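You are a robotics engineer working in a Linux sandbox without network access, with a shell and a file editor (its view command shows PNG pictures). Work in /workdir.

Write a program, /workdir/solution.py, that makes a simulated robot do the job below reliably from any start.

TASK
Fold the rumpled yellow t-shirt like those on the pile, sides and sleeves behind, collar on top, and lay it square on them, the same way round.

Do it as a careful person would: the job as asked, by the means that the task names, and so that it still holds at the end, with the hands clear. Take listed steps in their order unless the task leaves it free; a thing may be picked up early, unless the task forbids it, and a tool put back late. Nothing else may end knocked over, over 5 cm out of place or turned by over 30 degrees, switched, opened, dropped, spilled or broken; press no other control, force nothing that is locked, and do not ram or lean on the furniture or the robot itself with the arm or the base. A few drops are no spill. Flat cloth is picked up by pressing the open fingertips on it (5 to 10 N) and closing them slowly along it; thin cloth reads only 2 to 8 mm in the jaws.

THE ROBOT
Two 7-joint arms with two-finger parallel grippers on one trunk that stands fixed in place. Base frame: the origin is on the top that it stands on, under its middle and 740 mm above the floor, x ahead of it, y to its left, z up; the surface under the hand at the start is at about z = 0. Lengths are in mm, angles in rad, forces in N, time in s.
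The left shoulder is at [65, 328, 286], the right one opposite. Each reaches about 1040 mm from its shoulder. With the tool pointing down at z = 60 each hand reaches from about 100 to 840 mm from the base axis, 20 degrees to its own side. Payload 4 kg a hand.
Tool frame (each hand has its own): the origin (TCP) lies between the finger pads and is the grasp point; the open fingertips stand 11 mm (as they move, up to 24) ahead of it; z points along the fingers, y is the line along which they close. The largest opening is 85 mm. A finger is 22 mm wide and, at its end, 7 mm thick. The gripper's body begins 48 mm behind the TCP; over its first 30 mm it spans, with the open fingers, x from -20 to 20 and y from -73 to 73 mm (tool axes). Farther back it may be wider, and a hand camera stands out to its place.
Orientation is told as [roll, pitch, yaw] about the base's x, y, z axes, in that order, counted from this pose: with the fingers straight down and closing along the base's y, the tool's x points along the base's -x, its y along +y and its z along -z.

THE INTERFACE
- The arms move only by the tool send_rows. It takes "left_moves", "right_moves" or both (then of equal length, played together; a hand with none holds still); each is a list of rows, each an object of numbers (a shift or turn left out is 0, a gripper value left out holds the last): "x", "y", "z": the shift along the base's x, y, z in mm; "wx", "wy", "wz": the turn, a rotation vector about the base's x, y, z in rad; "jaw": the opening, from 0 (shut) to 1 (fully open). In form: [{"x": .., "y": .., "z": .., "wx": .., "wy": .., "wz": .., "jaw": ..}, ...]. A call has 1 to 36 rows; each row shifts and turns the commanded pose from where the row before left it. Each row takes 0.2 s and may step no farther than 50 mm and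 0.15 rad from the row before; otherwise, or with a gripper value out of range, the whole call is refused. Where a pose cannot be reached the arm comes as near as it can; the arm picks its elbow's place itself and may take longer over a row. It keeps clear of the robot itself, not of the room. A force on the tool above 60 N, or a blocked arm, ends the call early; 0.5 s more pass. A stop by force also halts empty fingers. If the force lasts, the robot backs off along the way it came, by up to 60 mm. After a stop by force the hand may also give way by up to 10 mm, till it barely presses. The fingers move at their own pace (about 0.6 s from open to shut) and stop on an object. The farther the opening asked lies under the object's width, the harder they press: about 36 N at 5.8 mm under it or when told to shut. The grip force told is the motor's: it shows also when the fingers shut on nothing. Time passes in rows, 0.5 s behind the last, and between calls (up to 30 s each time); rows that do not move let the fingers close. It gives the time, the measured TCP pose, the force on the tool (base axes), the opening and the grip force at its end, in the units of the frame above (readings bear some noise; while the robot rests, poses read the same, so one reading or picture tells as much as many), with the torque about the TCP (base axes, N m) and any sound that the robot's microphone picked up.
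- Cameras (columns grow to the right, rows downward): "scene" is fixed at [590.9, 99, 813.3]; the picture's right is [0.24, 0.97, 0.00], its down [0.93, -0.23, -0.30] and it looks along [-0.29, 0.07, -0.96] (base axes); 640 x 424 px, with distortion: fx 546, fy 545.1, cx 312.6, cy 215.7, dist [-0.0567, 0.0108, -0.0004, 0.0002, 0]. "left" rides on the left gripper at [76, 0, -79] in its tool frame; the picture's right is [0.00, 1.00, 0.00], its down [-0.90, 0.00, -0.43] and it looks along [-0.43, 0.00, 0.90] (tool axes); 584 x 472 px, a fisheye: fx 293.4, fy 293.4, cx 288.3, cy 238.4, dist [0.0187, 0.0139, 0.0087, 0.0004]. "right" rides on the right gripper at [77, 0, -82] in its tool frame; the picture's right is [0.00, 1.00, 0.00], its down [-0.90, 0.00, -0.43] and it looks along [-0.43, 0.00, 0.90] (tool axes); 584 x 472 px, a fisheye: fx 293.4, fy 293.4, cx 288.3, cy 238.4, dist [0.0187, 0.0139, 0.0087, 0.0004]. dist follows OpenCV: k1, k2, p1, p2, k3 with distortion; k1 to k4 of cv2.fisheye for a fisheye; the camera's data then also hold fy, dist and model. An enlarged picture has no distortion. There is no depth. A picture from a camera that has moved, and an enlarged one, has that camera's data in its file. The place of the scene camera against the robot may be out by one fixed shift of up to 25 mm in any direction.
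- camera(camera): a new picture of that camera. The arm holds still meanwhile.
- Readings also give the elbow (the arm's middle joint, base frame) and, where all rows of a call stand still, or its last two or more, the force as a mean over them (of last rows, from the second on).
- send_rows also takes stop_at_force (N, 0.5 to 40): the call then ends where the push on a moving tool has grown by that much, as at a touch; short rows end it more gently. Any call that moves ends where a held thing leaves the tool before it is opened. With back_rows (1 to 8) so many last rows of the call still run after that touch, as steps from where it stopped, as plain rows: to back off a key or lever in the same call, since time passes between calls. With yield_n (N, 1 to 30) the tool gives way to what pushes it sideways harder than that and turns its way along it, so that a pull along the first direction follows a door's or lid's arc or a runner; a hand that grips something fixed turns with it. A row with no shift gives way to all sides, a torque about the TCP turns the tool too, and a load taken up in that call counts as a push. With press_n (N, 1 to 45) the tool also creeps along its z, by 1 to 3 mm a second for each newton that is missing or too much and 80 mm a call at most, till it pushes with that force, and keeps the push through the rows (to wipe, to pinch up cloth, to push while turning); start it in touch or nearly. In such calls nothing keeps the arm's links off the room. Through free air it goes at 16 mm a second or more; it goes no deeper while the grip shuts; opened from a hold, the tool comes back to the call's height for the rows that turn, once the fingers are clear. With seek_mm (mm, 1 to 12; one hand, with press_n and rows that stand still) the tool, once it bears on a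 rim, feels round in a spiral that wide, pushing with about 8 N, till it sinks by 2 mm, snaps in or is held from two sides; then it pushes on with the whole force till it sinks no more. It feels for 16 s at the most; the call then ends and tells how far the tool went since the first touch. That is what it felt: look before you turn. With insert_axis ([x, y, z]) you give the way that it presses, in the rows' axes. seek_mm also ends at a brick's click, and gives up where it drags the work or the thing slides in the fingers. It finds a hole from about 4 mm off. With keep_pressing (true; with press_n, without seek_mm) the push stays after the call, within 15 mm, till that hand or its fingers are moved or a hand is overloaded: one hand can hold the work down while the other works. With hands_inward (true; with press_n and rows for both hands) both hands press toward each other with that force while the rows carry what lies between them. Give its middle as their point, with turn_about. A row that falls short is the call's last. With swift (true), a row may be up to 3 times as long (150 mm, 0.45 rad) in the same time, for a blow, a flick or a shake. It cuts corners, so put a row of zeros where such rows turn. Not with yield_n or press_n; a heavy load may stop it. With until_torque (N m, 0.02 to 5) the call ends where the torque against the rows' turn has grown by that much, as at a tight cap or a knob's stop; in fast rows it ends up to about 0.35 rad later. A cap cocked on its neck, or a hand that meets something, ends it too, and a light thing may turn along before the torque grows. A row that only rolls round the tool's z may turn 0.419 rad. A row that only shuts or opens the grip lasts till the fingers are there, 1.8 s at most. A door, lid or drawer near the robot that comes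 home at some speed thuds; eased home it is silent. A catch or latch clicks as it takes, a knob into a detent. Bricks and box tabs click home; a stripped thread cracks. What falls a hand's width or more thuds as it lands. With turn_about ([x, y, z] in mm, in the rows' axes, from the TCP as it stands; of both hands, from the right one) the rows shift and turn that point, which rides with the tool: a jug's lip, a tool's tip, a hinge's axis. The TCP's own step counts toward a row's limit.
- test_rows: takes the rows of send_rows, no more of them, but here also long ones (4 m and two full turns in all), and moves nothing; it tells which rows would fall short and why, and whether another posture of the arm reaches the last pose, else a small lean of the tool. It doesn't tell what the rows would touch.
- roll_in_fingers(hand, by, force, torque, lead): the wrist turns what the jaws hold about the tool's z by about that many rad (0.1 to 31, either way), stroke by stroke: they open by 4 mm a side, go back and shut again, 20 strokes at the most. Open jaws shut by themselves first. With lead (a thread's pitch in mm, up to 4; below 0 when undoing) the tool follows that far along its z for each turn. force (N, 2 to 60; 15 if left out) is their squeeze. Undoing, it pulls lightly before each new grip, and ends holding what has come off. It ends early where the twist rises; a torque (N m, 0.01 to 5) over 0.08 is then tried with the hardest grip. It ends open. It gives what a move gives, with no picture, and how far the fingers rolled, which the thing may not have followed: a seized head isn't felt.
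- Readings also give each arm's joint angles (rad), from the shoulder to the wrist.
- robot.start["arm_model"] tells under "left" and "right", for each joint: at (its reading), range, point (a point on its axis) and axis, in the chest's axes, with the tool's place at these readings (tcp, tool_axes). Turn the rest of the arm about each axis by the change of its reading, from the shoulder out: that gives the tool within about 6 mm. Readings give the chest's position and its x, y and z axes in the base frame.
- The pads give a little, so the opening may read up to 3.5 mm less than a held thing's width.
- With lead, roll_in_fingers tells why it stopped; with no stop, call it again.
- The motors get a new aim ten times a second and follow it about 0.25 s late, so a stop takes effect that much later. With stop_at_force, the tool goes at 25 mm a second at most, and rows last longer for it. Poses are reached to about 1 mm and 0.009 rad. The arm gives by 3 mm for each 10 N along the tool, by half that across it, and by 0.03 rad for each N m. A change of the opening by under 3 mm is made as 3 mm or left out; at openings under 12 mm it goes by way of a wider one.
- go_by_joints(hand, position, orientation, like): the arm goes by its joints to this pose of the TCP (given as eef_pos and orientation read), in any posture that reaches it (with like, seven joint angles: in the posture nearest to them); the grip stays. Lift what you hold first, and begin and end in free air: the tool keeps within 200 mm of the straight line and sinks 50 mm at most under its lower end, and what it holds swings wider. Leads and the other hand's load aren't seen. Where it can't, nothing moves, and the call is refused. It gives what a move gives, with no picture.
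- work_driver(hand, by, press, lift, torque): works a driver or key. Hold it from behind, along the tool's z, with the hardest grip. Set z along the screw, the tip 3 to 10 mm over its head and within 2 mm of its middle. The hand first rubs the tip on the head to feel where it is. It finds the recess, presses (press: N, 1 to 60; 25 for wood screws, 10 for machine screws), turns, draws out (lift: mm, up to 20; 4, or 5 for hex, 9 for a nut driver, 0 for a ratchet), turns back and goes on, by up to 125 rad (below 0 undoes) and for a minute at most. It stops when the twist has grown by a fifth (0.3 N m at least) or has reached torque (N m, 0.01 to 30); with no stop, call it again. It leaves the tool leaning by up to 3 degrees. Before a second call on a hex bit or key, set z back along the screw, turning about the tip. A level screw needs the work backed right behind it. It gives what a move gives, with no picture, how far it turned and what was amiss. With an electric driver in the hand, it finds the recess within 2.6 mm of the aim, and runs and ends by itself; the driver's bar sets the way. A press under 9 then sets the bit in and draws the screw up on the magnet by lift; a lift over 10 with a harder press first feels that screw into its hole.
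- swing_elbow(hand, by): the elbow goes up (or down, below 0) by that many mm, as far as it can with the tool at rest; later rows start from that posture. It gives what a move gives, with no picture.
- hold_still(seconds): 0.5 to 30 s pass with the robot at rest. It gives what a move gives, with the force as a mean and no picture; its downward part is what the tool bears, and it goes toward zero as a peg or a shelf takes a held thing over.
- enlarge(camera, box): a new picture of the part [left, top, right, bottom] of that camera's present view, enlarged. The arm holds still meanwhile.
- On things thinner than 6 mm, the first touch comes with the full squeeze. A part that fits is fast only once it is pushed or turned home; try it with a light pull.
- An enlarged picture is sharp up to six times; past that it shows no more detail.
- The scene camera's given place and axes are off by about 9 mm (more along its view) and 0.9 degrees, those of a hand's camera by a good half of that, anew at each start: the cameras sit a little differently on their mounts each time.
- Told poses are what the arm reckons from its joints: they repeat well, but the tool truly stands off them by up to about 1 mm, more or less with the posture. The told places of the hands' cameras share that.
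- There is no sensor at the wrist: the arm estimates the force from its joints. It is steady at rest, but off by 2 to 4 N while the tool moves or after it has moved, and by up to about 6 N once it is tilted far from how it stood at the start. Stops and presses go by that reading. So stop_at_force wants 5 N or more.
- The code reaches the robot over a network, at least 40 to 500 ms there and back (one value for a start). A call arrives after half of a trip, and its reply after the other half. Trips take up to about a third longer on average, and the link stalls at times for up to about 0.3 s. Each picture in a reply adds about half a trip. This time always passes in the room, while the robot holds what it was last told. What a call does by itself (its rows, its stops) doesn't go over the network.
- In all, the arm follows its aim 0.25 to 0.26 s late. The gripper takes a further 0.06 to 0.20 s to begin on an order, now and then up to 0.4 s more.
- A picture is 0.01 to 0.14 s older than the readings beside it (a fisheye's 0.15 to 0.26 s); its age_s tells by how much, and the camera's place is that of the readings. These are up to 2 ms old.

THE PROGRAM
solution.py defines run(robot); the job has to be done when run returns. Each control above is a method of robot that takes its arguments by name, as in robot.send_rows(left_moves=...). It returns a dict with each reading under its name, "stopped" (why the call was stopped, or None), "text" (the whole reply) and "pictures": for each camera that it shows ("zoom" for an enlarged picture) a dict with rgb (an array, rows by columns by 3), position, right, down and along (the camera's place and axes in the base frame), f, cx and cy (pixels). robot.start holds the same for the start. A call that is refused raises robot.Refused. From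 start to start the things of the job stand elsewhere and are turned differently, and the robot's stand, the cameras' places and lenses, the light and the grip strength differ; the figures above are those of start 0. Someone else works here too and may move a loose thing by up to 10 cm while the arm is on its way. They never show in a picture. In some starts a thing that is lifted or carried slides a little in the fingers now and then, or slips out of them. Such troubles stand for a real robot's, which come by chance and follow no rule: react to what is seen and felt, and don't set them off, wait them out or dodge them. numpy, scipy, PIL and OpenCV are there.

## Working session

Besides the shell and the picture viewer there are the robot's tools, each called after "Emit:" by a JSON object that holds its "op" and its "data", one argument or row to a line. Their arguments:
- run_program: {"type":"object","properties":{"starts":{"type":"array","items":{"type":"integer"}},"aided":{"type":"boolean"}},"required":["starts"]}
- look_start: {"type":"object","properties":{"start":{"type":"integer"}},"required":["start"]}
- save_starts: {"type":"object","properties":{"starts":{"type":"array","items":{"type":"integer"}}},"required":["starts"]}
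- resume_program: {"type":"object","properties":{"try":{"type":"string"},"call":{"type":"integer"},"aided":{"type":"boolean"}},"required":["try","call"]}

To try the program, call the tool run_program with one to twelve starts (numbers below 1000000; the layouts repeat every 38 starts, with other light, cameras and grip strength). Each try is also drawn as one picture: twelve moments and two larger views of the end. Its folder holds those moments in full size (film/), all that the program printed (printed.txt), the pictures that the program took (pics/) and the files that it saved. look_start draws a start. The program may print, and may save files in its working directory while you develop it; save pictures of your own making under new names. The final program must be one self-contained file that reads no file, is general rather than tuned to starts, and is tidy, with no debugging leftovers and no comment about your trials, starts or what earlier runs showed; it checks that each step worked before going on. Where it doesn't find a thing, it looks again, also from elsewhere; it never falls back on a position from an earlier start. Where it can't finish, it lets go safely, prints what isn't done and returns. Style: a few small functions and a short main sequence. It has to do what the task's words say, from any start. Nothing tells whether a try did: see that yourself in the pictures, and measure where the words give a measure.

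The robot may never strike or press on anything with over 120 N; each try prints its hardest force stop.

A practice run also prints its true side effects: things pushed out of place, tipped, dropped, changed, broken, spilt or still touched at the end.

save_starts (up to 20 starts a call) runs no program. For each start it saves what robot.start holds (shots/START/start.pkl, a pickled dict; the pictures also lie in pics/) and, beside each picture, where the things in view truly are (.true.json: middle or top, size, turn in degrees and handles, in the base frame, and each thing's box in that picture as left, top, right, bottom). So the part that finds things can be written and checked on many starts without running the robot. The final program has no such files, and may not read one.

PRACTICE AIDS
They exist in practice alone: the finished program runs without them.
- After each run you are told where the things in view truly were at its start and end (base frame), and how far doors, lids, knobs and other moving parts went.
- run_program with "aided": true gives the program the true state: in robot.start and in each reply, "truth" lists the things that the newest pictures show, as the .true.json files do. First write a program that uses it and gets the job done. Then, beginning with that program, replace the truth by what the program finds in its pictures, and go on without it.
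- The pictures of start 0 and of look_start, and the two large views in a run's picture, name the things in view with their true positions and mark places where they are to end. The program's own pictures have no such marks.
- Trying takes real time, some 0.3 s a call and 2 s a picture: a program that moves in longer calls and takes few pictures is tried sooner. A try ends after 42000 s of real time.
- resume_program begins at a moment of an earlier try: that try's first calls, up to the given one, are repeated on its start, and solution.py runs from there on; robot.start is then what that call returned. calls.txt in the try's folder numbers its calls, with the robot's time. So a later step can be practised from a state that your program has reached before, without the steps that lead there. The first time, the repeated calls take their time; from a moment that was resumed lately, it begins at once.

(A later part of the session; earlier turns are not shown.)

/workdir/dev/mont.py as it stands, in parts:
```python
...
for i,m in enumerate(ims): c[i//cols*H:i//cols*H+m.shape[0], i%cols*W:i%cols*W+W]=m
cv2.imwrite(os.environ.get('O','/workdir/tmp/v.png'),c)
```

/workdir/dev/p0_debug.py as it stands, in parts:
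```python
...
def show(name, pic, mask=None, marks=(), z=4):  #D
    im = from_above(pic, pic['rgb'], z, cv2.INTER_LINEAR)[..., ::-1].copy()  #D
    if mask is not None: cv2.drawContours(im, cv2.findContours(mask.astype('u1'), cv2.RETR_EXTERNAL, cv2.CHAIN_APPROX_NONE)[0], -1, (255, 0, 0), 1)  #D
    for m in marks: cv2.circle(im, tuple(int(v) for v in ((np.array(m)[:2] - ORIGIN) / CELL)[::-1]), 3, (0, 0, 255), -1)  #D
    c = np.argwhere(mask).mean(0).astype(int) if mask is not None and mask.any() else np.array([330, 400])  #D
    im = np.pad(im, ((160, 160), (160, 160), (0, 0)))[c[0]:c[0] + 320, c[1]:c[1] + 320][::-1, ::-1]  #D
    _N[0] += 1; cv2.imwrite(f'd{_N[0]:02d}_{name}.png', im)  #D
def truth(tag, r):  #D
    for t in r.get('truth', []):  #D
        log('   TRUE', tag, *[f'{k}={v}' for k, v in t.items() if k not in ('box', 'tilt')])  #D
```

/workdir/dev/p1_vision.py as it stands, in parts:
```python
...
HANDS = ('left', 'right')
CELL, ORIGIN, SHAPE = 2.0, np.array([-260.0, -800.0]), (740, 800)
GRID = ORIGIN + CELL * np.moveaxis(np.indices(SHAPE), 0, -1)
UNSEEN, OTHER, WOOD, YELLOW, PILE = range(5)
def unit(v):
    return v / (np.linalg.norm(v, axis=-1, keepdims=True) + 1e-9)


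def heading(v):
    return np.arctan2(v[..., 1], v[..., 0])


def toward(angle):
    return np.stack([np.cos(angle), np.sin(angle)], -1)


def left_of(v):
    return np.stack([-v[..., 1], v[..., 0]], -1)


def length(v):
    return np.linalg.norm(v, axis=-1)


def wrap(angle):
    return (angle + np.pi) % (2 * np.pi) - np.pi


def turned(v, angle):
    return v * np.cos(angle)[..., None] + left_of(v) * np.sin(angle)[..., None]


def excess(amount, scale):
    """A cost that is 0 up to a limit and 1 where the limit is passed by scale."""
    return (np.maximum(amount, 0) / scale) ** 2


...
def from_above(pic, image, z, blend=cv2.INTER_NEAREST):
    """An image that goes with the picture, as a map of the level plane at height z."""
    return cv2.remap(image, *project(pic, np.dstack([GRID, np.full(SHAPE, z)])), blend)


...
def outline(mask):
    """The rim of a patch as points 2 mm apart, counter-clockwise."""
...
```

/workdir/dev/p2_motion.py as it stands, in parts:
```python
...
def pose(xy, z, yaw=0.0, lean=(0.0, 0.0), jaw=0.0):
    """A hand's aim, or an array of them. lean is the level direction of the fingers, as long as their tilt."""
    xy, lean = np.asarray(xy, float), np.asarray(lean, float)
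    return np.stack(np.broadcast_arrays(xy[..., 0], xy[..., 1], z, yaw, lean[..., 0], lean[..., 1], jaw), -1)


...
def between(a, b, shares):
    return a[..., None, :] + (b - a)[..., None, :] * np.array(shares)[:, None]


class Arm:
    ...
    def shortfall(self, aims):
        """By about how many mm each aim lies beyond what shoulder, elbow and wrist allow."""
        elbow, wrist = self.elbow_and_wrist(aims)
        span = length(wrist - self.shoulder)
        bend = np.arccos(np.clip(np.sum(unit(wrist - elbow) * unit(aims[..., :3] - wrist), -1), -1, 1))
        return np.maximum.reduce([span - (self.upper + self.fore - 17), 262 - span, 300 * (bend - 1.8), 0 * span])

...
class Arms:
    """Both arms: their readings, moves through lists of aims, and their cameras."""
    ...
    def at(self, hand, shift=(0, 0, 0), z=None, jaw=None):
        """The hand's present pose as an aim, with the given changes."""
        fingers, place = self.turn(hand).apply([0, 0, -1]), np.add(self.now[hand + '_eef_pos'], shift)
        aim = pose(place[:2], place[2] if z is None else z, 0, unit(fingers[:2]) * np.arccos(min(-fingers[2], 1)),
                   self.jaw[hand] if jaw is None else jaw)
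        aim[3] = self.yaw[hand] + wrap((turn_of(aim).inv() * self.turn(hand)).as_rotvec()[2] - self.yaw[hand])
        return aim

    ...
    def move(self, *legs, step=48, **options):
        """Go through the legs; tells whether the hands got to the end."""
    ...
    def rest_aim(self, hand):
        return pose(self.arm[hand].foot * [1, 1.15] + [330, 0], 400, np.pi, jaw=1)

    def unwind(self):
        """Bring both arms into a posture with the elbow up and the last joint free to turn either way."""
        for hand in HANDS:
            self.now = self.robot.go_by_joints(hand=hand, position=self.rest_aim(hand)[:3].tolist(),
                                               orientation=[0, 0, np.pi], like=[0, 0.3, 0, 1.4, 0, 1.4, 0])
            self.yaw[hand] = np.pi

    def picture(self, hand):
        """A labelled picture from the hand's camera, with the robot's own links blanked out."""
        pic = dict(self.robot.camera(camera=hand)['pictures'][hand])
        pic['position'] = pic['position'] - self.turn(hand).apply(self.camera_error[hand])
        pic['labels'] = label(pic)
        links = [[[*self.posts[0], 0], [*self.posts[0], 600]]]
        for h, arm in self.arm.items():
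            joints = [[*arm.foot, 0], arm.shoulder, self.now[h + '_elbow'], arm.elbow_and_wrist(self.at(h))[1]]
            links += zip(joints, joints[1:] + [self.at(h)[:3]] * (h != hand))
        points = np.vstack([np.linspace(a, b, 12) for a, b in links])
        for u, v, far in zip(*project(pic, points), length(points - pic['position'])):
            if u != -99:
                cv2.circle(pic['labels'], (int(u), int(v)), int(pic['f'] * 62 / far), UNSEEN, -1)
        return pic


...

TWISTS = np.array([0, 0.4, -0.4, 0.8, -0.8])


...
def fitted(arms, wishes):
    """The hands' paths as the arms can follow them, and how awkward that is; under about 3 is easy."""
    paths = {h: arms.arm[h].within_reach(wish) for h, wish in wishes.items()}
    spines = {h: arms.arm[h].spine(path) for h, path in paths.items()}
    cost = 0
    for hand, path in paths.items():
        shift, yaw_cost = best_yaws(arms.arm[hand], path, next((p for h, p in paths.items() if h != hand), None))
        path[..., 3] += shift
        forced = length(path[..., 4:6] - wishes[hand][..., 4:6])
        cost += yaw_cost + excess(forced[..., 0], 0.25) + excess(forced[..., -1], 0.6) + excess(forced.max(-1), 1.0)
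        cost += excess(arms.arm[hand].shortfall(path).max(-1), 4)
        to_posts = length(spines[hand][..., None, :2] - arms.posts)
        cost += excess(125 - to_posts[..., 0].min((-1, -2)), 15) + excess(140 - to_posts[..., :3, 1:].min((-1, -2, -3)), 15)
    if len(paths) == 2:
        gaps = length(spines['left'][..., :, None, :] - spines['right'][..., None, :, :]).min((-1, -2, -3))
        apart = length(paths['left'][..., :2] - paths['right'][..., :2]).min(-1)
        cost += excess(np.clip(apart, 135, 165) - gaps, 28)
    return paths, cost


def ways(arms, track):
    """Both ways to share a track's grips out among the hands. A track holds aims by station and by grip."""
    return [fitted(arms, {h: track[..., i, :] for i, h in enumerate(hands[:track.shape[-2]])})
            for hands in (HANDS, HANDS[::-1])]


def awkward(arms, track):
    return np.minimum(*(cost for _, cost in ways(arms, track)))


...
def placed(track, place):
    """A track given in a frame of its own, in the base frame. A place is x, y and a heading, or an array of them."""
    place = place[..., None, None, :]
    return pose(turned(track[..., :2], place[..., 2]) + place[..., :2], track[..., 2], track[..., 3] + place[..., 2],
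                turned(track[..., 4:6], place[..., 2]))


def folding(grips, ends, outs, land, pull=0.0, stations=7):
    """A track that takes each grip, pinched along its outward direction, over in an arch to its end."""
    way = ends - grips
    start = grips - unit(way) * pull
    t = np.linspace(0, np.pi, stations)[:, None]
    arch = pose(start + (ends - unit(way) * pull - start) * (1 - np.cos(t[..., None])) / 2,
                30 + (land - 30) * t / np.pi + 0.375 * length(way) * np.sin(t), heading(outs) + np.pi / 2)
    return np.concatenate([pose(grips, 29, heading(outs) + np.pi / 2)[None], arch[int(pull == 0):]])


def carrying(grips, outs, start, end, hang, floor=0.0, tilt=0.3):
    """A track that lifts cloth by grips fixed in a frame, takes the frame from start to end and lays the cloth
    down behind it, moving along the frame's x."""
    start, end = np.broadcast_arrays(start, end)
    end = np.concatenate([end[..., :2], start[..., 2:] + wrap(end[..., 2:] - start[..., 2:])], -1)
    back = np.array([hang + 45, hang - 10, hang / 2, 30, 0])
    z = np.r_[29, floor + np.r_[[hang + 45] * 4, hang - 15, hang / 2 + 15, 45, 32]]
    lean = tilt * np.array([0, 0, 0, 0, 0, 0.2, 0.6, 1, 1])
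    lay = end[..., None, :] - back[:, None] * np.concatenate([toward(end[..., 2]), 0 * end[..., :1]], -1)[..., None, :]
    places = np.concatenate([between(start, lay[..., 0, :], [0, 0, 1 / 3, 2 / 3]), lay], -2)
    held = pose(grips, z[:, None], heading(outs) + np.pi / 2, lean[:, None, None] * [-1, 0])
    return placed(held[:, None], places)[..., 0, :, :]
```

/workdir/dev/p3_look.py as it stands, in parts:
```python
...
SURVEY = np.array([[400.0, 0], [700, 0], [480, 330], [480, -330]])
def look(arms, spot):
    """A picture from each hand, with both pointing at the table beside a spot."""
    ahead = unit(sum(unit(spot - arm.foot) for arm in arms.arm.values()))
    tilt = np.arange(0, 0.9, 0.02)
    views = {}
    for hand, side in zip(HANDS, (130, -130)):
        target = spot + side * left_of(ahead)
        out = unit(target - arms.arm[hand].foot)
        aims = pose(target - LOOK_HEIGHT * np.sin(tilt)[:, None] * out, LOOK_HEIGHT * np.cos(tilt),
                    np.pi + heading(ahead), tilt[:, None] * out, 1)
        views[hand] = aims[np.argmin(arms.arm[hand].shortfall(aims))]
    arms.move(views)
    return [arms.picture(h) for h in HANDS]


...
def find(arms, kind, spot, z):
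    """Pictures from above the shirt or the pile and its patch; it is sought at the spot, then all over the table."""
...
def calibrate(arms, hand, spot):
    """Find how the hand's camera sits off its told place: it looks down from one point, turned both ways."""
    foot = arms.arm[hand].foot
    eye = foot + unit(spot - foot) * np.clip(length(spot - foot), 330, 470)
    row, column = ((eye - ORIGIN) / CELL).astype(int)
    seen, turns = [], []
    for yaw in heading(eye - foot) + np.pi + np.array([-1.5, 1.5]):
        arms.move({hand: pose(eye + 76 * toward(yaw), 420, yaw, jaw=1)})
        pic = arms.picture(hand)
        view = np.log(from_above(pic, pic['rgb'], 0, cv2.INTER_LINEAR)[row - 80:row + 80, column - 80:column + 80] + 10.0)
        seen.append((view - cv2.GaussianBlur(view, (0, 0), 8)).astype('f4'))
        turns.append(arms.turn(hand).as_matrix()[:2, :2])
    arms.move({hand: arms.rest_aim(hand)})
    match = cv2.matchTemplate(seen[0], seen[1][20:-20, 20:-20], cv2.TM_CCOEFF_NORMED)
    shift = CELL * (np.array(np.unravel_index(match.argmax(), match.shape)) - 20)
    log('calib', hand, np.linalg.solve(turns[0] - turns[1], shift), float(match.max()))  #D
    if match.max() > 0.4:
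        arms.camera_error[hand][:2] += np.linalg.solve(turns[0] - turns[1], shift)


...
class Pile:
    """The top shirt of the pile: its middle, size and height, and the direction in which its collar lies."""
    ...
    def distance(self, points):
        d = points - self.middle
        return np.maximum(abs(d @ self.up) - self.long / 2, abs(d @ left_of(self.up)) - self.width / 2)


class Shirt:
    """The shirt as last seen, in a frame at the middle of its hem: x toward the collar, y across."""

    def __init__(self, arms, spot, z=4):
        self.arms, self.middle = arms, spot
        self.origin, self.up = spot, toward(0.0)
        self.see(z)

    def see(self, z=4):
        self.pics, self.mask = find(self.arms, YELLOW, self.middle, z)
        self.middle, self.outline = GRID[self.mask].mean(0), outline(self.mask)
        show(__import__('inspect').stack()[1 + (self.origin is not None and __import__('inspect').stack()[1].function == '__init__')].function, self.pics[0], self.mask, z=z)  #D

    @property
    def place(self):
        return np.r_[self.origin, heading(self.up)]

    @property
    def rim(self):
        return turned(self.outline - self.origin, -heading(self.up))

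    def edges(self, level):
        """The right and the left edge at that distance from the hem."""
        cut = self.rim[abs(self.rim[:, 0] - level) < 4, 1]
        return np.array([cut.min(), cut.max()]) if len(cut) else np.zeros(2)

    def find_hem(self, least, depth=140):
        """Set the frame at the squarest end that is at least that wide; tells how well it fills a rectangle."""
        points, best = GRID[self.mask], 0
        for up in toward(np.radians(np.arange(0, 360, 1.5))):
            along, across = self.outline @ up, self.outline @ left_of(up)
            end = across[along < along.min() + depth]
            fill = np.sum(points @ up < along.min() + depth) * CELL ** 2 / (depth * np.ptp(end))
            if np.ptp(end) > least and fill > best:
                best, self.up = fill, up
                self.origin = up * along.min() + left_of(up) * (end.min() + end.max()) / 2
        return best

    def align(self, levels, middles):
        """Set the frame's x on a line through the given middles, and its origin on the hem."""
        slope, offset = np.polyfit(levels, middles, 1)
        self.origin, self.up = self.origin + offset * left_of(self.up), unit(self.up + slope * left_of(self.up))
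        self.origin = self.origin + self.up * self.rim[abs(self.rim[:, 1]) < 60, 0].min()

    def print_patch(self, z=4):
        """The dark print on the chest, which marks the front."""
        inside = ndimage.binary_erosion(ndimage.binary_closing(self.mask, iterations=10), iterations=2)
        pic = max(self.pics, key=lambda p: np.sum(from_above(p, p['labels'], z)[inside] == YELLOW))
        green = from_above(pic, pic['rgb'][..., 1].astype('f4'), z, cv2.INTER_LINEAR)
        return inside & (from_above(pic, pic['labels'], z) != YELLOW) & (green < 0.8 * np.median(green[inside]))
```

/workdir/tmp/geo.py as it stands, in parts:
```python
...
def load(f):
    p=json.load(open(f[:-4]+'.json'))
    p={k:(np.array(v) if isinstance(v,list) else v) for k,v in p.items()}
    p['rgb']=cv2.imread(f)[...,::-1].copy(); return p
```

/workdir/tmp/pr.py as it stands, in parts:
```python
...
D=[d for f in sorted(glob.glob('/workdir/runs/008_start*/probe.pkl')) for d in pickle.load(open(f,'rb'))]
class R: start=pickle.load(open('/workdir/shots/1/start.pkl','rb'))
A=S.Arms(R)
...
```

```bash
cd /workdir/dev; python3 - <<'E'
import re
s=open('p2_motion.py').read()
s=s.replace('''    def unwind(self):''','''    def travel(self, aims):
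        """Take the hands to their aims, or to rest; they draw apart on the way, to turn clear of each other."""
        aims = {h: aims.get(h, self.rest_aim(h)) for h in HANDS}
        apart = np.array([0.4, 0.4, 0.4, 0, 0.4, 0.4, 0])
        legs = [{h: aim + apart * (self.rest_aim(h) - aim) for h, aim in end.items()}
                for end in ({h: self.at(h) for h in HANDS}, aims)]
        return self.move(*legs, aims) or self.move(aims)

    def unwind(self):''')
s=s.replace('''        pic = dict(self.robot.camera(camera=hand)['pictures'][hand])
''','''        reply = self.robot.camera(camera=hand)
        self.seen = reply  #D
        pic = dict(reply['pictures'][hand])
''')
s=s.replace('''        cost += excess(arms.arm[hand].shortfall(path).max(-1), 4)
''','''        cost += excess(arms.arm[hand].shortfall(path).max(-1), 4) + excess(70 - path[..., 0].min(-1), 20)
''')
a=s.index('def folding(')
s=s[:a]+'''def folding(grips, ends, outs, land, stations=7):
    """A track that takes each grip, pinched along its outward direction, over in an arch to its end."""
    way = ends - grips
    t = np.linspace(0, 1, stations)[:, None]
    z = PINCH_HEIGHT + (land - PINCH_HEIGHT) * t + 0.375 * length(way) * np.sin(np.pi * t)
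    return pose(grips + way * (1 - np.cos(np.pi * t[..., None])) / 2, z, heading(outs) + np.pi / 2,
                -CFG.get('fold_lean', 0.4) * t[..., None] * unit(way))


def carrying(grips, outs, start, end, hang, floor=0.0, tilt=0.3, bow=0.0):
    """A track that lifts cloth by grips fixed in a frame, takes the frame from start to end and lays the cloth
    down behind it, moving along the frame's x. With a bow it is laid more taut."""
    start, end = np.broadcast_arrays(start, end)
    end = np.concatenate([end[..., :2], start[..., 2:] + wrap(end[..., 2:] - start[..., 2:])], -1)
    back = np.array([hang + 45, hang - 10, hang / 2, 30, 0])
    z = np.r_[PINCH_HEIGHT, floor + np.r_[[hang + 45] * 4, hang - 15 + bow / 2, hang / 2 + 15 + bow, 45 + bow / 2, 32]]
    lean = tilt * np.array([0, 0, 0, 0, 0, 0.2, 0.6, 1, 1])
    lay = end[..., None, :] - back[:, None] * np.concatenate([toward(end[..., 2]), 0 * end[..., :1]], -1)[..., None, :]
    places = np.concatenate([between(start, lay[..., 0, :], [0, 0, 1 / 3, 2 / 3]), lay], -2)
    held = pose(grips, z[:, None], heading(outs) + np.pi / 2, lean[:, None, None] * [-1, 0])
    return placed(held[:, None], places)[..., 0, :, :]
'''
s=s.replace("TWISTS = np.array([0, 0.4, -0.4, 0.8, -0.8])","TWISTS = np.array([0, 0.4, -0.4, 0.8, -0.8])\nPINCH_HEIGHT = 29")
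s=s.replace('''def folding(''','''def ahead(place, distance, turn=0.0):
    """The place that lies that far along a place's x, turned by an angle."""
    return np.concatenate([place[..., :2] + toward(place[..., 2]) * distance, place[..., 2:] + turn], -1)


def folding(''')
s=s.replace('''    lay = end[..., None, :] - back[:, None] * np.concatenate([toward(end[..., 2]), 0 * end[..., :1]], -1)[..., None, :]
''','''    lay = np.stack([ahead(end, -distance) for distance in back], -2)
''')
open('p2_motion.py','w').write(s)

s=open('p3_look.py').read()
s=s.replace("    arms.move(views)\n","    arms.travel(views)\n")
s=s.replace("""    ahead = unit(sum(unit(spot - arm.foot) for arm in arms.arm.values()))""","""    forward = unit(sum(unit(spot - arm.foot) for arm in arms.arm.values()))""").replace("left_of(ahead)","left_of(forward)").replace("heading(ahead)","heading(forward)")
s=s.replace("        arms.move({hand: pose(eye + 76 * toward(yaw), 420, yaw, jaw=1)})","        arms.travel({hand: pose(eye + 76 * toward(yaw), 420, yaw, jaw=1)})").replace("    arms.move({hand: arms.rest_aim(hand)})\n","")
a=s.index('class Shirt:')
s=s[:a]+'''class Shirt:
    """The shirt as last seen, in a frame at the middle of its hem: x toward the collar, y across."""

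    def __init__(self, arms):
        self.arms, self.place = arms, np.zeros(3)
        self.see(SURVEY[0])

    def see(self, spot=None, z=4):
        self.pics, self.mask = find(self.arms, YELLOW, self.middle if spot is None else spot, z)
        self.middle, self.outline = GRID[self.mask].mean(0), outline(self.mask)
        name = __import__('inspect').stack()[1].function.strip('_'); show(name, self.pics[0], self.mask, z=z); truth(name, {'truth': [t for t in self.arms.seen.get('truth', []) if 'yellow' in t['name']]})  #D

    @property
    def rim(self):
        return turned(self.outline - self.place[:2], -self.place[2])

    def point(self, local):
        return self.place[:2] + turned(np.asarray(local, float), self.place[2])

    def edges(self, level):
        """The right and the left edge at that distance from the hem."""
        cut = self.rim[abs(self.rim[:, 0] - level) < 4, 1]
        return np.array([cut.min(), cut.max()]) if len(cut) else np.zeros(2)

    def ends(self, across):
        """How far along the cloth begins and ends at that distance from its middle line."""
        cut = self.rim[abs(self.rim[:, 1] - across) < 8, 0]
        return np.array([cut.min(), cut.max()]) if len(cut) else np.zeros(2)

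    def find_hem(self, least, room, depth=140):
        """Set the frame at the squarest end that is that wide and on the table; tells how well it fills a rectangle."""
        points, best = GRID[self.mask], 0
        for up in toward(np.radians(np.arange(0, 360, 1.5))):
            along, across = self.outline @ up, self.outline @ left_of(up)
            end = across[along < along.min() + depth]
            origin = up * along.min() + left_of(up) * (end.min() + end.max()) / 2
            fill = np.sum(points @ up < along.min() + depth) * CELL ** 2 / (depth * np.ptp(end))
            if np.ptp(end) > least and room(origin) > 10 and fill > best:
                best, self.place = fill, np.r_[origin, heading(up)]
        log('hem', best, self.place * [1, 1, 57.3], self.edges(100), self.rim[:, 0].max())  #D
        return best

    def align(self, levels, middles):
        """Set the frame's x on a line through the given middles, and its origin on the hem."""
        slope, offset = np.polyfit(levels, middles, 1)
        self.place = np.r_[self.point([0, offset]), self.place[2] + np.arctan(slope)]
        self.place = ahead(self.place, self.rim[abs(self.rim[:, 1]) < 60, 0].min())

    def print_patch(self, z=4):
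        """The dark print on the chest, which marks the front."""
        inside = ndimage.binary_erosion(ndimage.binary_closing(self.mask, iterations=10), iterations=2)
        pic = max(self.pics, key=lambda p: np.sum(from_above(p, p['labels'], z)[inside] == YELLOW))
        green = from_above(pic, pic['rgb'][..., 1].astype('f4'), z, cv2.INTER_LINEAR)
        return inside & (from_above(pic, pic['labels'], z) != YELLOW) & (green < 0.8 * np.median(green[inside]))
'''
open('p3_look.py','w').write(s)
E
cat > p4_plan.py <<'E'


# ---------------------------------------------------------------- where to work

SIDES = np.array([-1.0, 1.0])
OUTWARD = np.outer(SIDES, [0, 1])
BITE = 36
ONE_HAND = 10


class Bench:
    """The table, the pile, and the site at which the shirt is best spread out and folded."""

    def __init__(self, arms, room, pile):
        self.arms, self.room_map, self.pile = arms, room, pile
        self.half, self.long = 0.85 * pile.width, 1.92 * pile.long
        self.site = self.best_place(self.flat_room, self.folding_cost)

    def room(self, points):
        cells = np.clip(((points - ORIGIN) / CELL).astype(int), 0, np.array(SHAPE) - 1)
        return self.room_map[cells[..., 0], cells[..., 1]]

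    def crowding(self, place, shape, give):
        """How badly a shape, given by its left half in shirt sizes, lies over the table's edge or on other things."""
        half = np.array(shape) * [self.long, self.half]
        points = turned(np.vstack([half, half * [1, -1]]), place[..., 2:]) + place[..., None, :2]
        posts = turned(self.arms.posts - place[..., None, :2], -place[..., 2:])
        box = np.array([half[:, 0].max() / 2, self.half])
        to_posts = np.minimum((abs(posts - box * [1, 0]) - box).max(-1), length(points[..., None, :] - self.arms.posts).min(-2))
        return (excess(25 - self.room(points), np.tile(give, 2)).sum(-1)
                + excess(40 - self.pile.distance(points).min(-1), 15) + excess(80 - to_posts.min(-1), 15))

    def flat_room(self, place):
        shape = [[0, 0], [0, 1], [0.2, 1], [0.4, 1], [0.6, 1], [0.68, 1.3], [0.88, 1], [1, 0.35]]
        return self.crowding(place, shape, [30, 15, 40, 40, 30, 40, 110, 110])

    def hem_room(self, place):
        return self.crowding(place, [[0, 0], [0, 1], [0.2, 1], [0.4, 1], [0.62, 1.2], [0.62, 0]], [30, 15, 50, 80, 200, 120])

    def best_place(self, room, cost):
        """Search for the place of the hem and the collar's direction with the least crowding and cost."""
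        chance = np.random.default_rng(0)
        places = chance.uniform([80, -500, -np.pi], [850, 500, np.pi], (30000, 3))
        to_shoulders = [length(places[:, :2] - arm.foot) for arm in self.arms.arm.values()]
        places = places[np.argsort(room(places) + excess(np.max(to_shoulders, 0) - 720, 50), kind='stable')[:1000]]
        for spread in (50, 25, 12, 6):
            places = places[np.argsort(room(places) + cost(places))[:12]]
            places = np.vstack([places, chance.normal(np.repeat(places, 20, 0), [spread, spread, spread / 250])])
        total = room(places) + cost(places)
        log('place', places[np.argmin(total)] * [1, 1, 57.3], 'room', float(room(places)[np.argmin(total)]), 'total', float(total.min()))  #D
        return places[np.argmin(total)]

    def open_track(self, start, width, place):
        """The track that lays the shirt, held by its sleeves in the frame start, with its hem at a place."""
        return carrying(OUTWARD * width / 2, OUTWARD, start, ahead(place, 0.65 * self.long), 0.7 * self.long, tilt=0)

    def hem_track(self, start, place, turn_over=False, width=None):
        """The track that takes the hem's corners, with the frame start between them, and lays the shirt at a place."""
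        grips = OUTWARD * (self.half - 0.7 * BITE if width is None else width / 2)
        return carrying(grips, OUTWARD + [-1 if turn_over else 1, 0], ahead(start, 0, 0 if turn_over else np.pi),
                        ahead(place, 0.7 * BITE, np.pi), self.long - 10)

    def packet_track(self, start, width, long, hands):
        """The track that takes the packet by its fold, with the frame start on it, and lays it turned over on the pile."""
        grips = OUTWARD * (width / 2 - 20) if hands == 2 else np.zeros((1, 2))
        end = ahead(np.r_[self.pile.middle, heading(-self.pile.up)], long / 2 - CFG.get('over', 40))
        return carrying(grips, grips * 0 + [1, 0], ahead(start, CFG.get('depth', 50)), end, long - 30, self.pile.top + 6, 0.5, CFG.get('bow', 50))

    def folding_cost(self, place, parts=False):
        """How awkward all steps from laying the shirt out to stacking it are at a place."""
        line = self.pile.width / 2
        steps = [self.hem_track(place, place)[..., :3:-1, :, :]]
        for side in SIDES:
            grips = np.array([[30, self.half - BITE], [0.8 * self.long, 0.92 * self.half]]) * [1, side]
            steps.append(placed(folding(grips, grips * [1, -1] + [0, 2 * line * side], grips * 0 + [0, 1], 34, 4), place))
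        grips = OUTWARD * (line - 20) + [BITE, 0]
        steps.append(placed(folding(grips, grips + [0.76 * self.long, 0], grips * 0 + [1, 0], 42, 4), place))
        two, one = (awkward(self.arms, self.packet_track(ahead(place, self.long / 2), 2 * line, self.pile.long, n))
                    for n in (2, 1))
        costs = [awkward(self.arms, step) for step in steps] + [np.minimum(two, one + ONE_HAND)]
        if parts: return costs + [two, one]  #D
        return sum(costs)

    def regrip_costs(self, place):
        """How awkward it is to pinch the hem's corners at a place, with either choice of hands."""
        track = self.hem_track(ahead(place, 0.7 * BITE), place)[..., :2, :, :]
        return np.array([cost for _, cost in ways(self.arms, track)])
E
cat > ../tmp/plan.py <<'E'
import pickle,numpy as np,cv2,time,sys
src=''.join(open('/workdir/dev/'+f).read() for f in ('p1_vision.py','p2_motion.py','p3_look.py','p4_plan.py'))
def log(*a): pass
CFG={}
exec(src)
class R: start=pickle.load(open('/workdir/shots/1/start.pkl','rb'))
arms=Arms(R)
L=pickle.load(open('/workdir/tmp/layouts.pkl','rb'))
lay={}
for s,d in L.items():
    yaw=91 if s in (1,4,7,8,9,11,16,17,23,26,29,30,31,32,34,35,36) else 136 if s in (0,6,15,19,28,33) else 1 if s in (13,24) else 46
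    c={3:(800,200),10:(830,280),12:(820,275),22:(750,420),13:(870,-200),24:(960,-190)}.get(s,d['pile'])
    lay.setdefault((int(round(c[0],-1)),int(round(c[1],-1)),yaw),s)
def world(x,y,yaw):
    p=Pile.__new__(Pile); p.middle=np.array([x,y],float); p.up=toward(np.radians(yaw+89)); p.width,p.long,p.top=185,222,42
    d=GRID-p.middle; far=-d@p.up; lf=d@left_of(-p.up)
    return np.minimum.reduce([208-far,far+692,163-lf,lf+1037]),p
if __name__=='__main__':
  ims=[]
  for key,s in sorted(lay.items(),key=lambda k:(k[0][2],k[0][0])):
    if len(sys.argv)>1 and str(s) not in sys.argv[1].split(','): continue
    room,p=world(*key); t=time.time(); b=Bench(arms,room,p); t=time.time()-t
    parts=np.round(b.folding_cost(b.site,True),1)
    res=[]
    for i in (0,1):
        def cost(pl): return ways(arms,b.open_track(np.array([430,0,[np.pi,0][i]]),410,pl))[i][1]+b.regrip_costs(pl).sum(0)
        pl=b.best_place(b.hem_room,cost); res.append((float(b.hem_room(pl)+cost(pl)),pl))
    c,pl=min(res,key=lambda r:r[0])
    print(s,key,'site',(b.site*[1,1,57.3]).round(),'room',b.flat_room(b.site).round(1),parts,'| open',(pl*[1,1,57.3]).round(),round(c,1),b.hem_room(pl).round(1),b.regrip_costs(pl).round(1),'t',round(t,1))
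    im=np.where(room[...,None]>0,[150,190,220],[90,90,90]).astype('u1'); im[p.distance(GRID)<0]=[80,200,80]
    px=lambda P:((P-ORIGIN)/CELL)[...,::-1].astype('i4')
    for q in arms.posts: cv2.circle(im,tuple(px(q).tolist()),25,(255,255,255),-1)
    h=np.array([[0,158],[262,158],[270,210],[385,160],[428,60],[412,0]]); sh=np.vstack([h,(h*[1,-1])[::-1]])
    cv2.fillPoly(im,[px(turned(sh,b.site[2])+b.site[:2])],(40,220,240))
    cv2.polylines(im,[px(turned(np.array([[270,158],[0,158],[0,-158],[270,-158.]]),pl[2])+pl[:2])],False,(200,0,0),3)
    im=cv2.resize(im[80:680,100:750][::-1,::-1],(260,240),interpolation=cv2.INTER_AREA); cv2.putText(im,str(s),(5,20),0,.7,(0,0,255),2); ims.append(im)
  ims+=[ims[0]*0]*(-len(ims)%6)
  cv2.imwrite('/workdir/tmp/v.png',np.vstack([np.hstack(ims[i:i+6]) for i in range(0,len(ims),6)]))
E
python3 ../tmp/plan.py 18,2,5,20,37,11,32,8,0,28,13,1
```

```text
13 (870, -200, 1) site [195.   0.   2.] room 0.0 [ 1.8  0.   0.   0.  10.8 27.   0.8] | open [363.  88. -83.] 1.2 0.0 [0.  0.3] t 2.1
18 (470, 280, 46) site [255.  80.  42.] room 0.5 [6.5 0.  0.  2.7 5.  5.  0. ] | open [360. 125. -91.] 4.1 2.2 [0.7 0.2] t 1.8
2 (540, 280, 46) site [132.   1.  -5.] room 6.4 [3.7 0.  0.  0.7 3.7 3.7 0. ] | open [324. 143. -85.] 1.9 0.2 [0.1 0.2] t 1.8
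5 (540, 350, 46) site [260. 204. -39.] room 5.9 [6.2 0.  0.  2.7 3.2 3.2 0. ] | open [319. 162. -82.] 1.9 0.4 [0.1 0.3] t 1.8
20 (540, 200, 46) site [300.  74.  27.] room 0.4 [6.  0.  0.  1.6 4.  4.  0. ] | open [349.  48. -89.] 2.0 0.4 [0.1 0.1] t 1.7
37 (610, 350, 46) site [166.  30.  18.] room 1.3 [2.9 0.  0.  0.7 3.4 3.4 0. ] | open [321. 159. -83.] 1.5 0.1 [0.1 0.3] t 1.8
11 (290, 380, 91) site [142.  -5.  -4.] room 1.7 [ 2.2  0.   0.   0.7 25.4 33.8 15.4] | open [315. 160. -82.] 1.6 0.2 [0.1 0.3] t 1.6
32 (340, 430, 91) site [164.  -6.  -1.] room 0.8 [1.9 0.  0.  0.2 7.4 7.4 0. ] | open [362. -88.  84.] 1.3 0.1 [0.  0.2] t 1.6
8 (390, 380, 91) site [172.  -0.   0.] room 0.1 [1.9 0.  0.  0.  1.7 1.7 0. ] | open [365.  89. -84.] 1.2 0.0 [0.  0.3] t 1.6
1 (540, 330, 91) site [183.  -4.  -1.] room 0.0 [1.8 0.  0.  0.  1.8 1.8 0. ] | open [365. 100. -83.] 1.3 0.0 [0.  0.3] t 1.7
28 (260, 430, 136) site [188.   2.   1.] room 0.0 [ 1.8  0.   0.   0.  23.7 41.7 13.7] | open [361.  88. -84.] 1.2 0.0 [0.  0.2] t 1.7
0 (290, 400, 136) site [195.   0.   2.] room 0.0 [ 1.8  0.   0.   0.  11.4 29.7  1.4] | open [367.  95. -83.] 1.3 0.0 [0.  0.3] t 1.7
```

View /workdir/tmp/v.png

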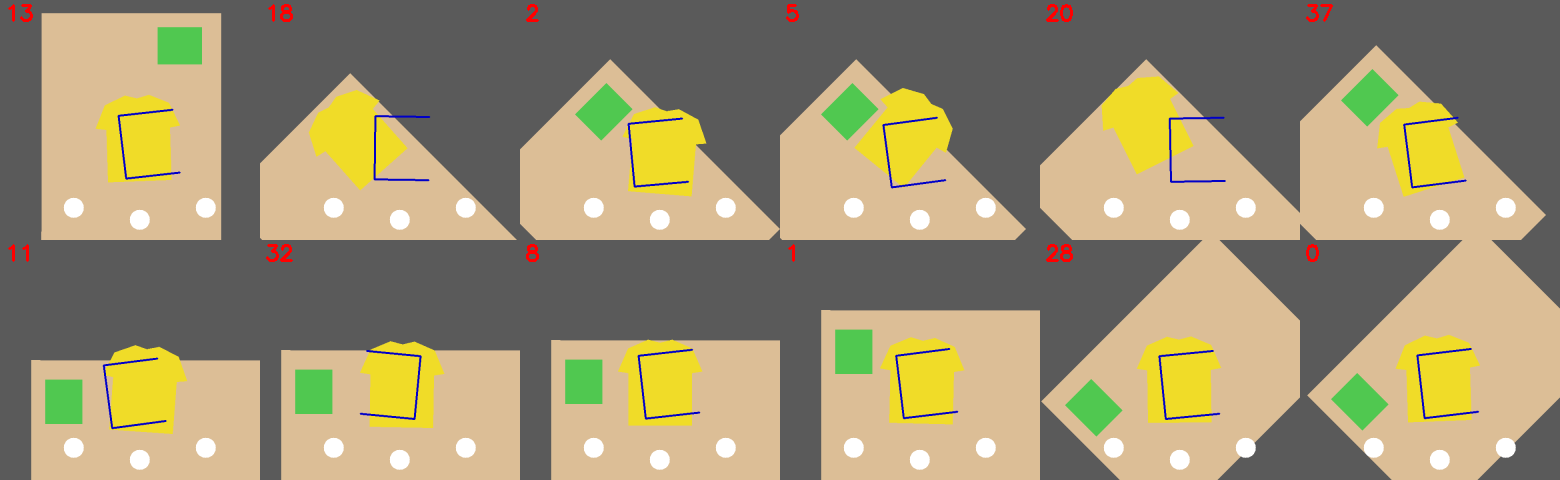

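```bash
cd /workdir/dev; python3 - <<'E'
s=open('p4_plan.py').read()
a=s.index("        posts = turned(self.arms.posts"); b=s.index("    def flat_room")
s=s[:a]+'''        things = np.vstack([self.arms.posts, self.pile.middle])
        box = np.array([half[:, 0].max() / 2, self.half])
        gaps = np.minimum((abs(turned(things - place[..., None, :2], -place[..., 2:]) - box * [1, 0]) - box).max(-1),
                          length(points[..., None, :] - things).min(-2))
        return (excess(25 - self.room(points), np.tile(give, 2)).sum(-1)
                + excess(40 - self.pile.distance(points).min(-1), 15) + excess(80 - gaps.min(-1), 15))

'''+s[b:]
open('p4_plan.py','w').write(s)
E
python3 ../tmp/plan.py 18,2,5,20,37,14
```

```text
18 (470, 280, 46) site [233. 131. -44.] room 12.5 [10.6  0.   0.   3.5  3.7  3.7  0. ] | open [360. 125. -91.] 4.1 2.2 [0.7 0.2] t 1.7
2 (540, 280, 46) site [127.   1.  -2.] room 5.7 [3.9 0.  0.  1.2 3.7 3.7 0. ] | open [324. 143. -85.] 1.9 0.2 [0.1 0.2] t 1.7
5 (540, 350, 46) site [129.  33.   8.] room 7.5 [4.3 0.  0.5 1.1 3.6 3.6 0. ] | open [319. 162. -82.] 1.9 0.4 [0.1 0.3] t 1.8
20 (540, 200, 46) site [148. -27. -15.] room 5.1 [3.7 0.2 0.  0.8 4.  4.  0. ] | open [349.  48. -89.] 2.0 0.4 [0.1 0.1] t 1.6
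37 (610, 350, 46) site [164.  32.  18.] room 1.1 [3.  0.  0.  0.8 3.4 3.4 0. ] | open [321. 159. -83.] 1.5 0.1 [0.1 0.3] t 1.9
14 (680, 280, 46) site [179.   5.   1.] room 0.1 [1.9 0.  0.  0.  4.  4.  0.4] | open [363. -87.  84.] 1.2 0.0 [0.  0.2] t 1.8
```

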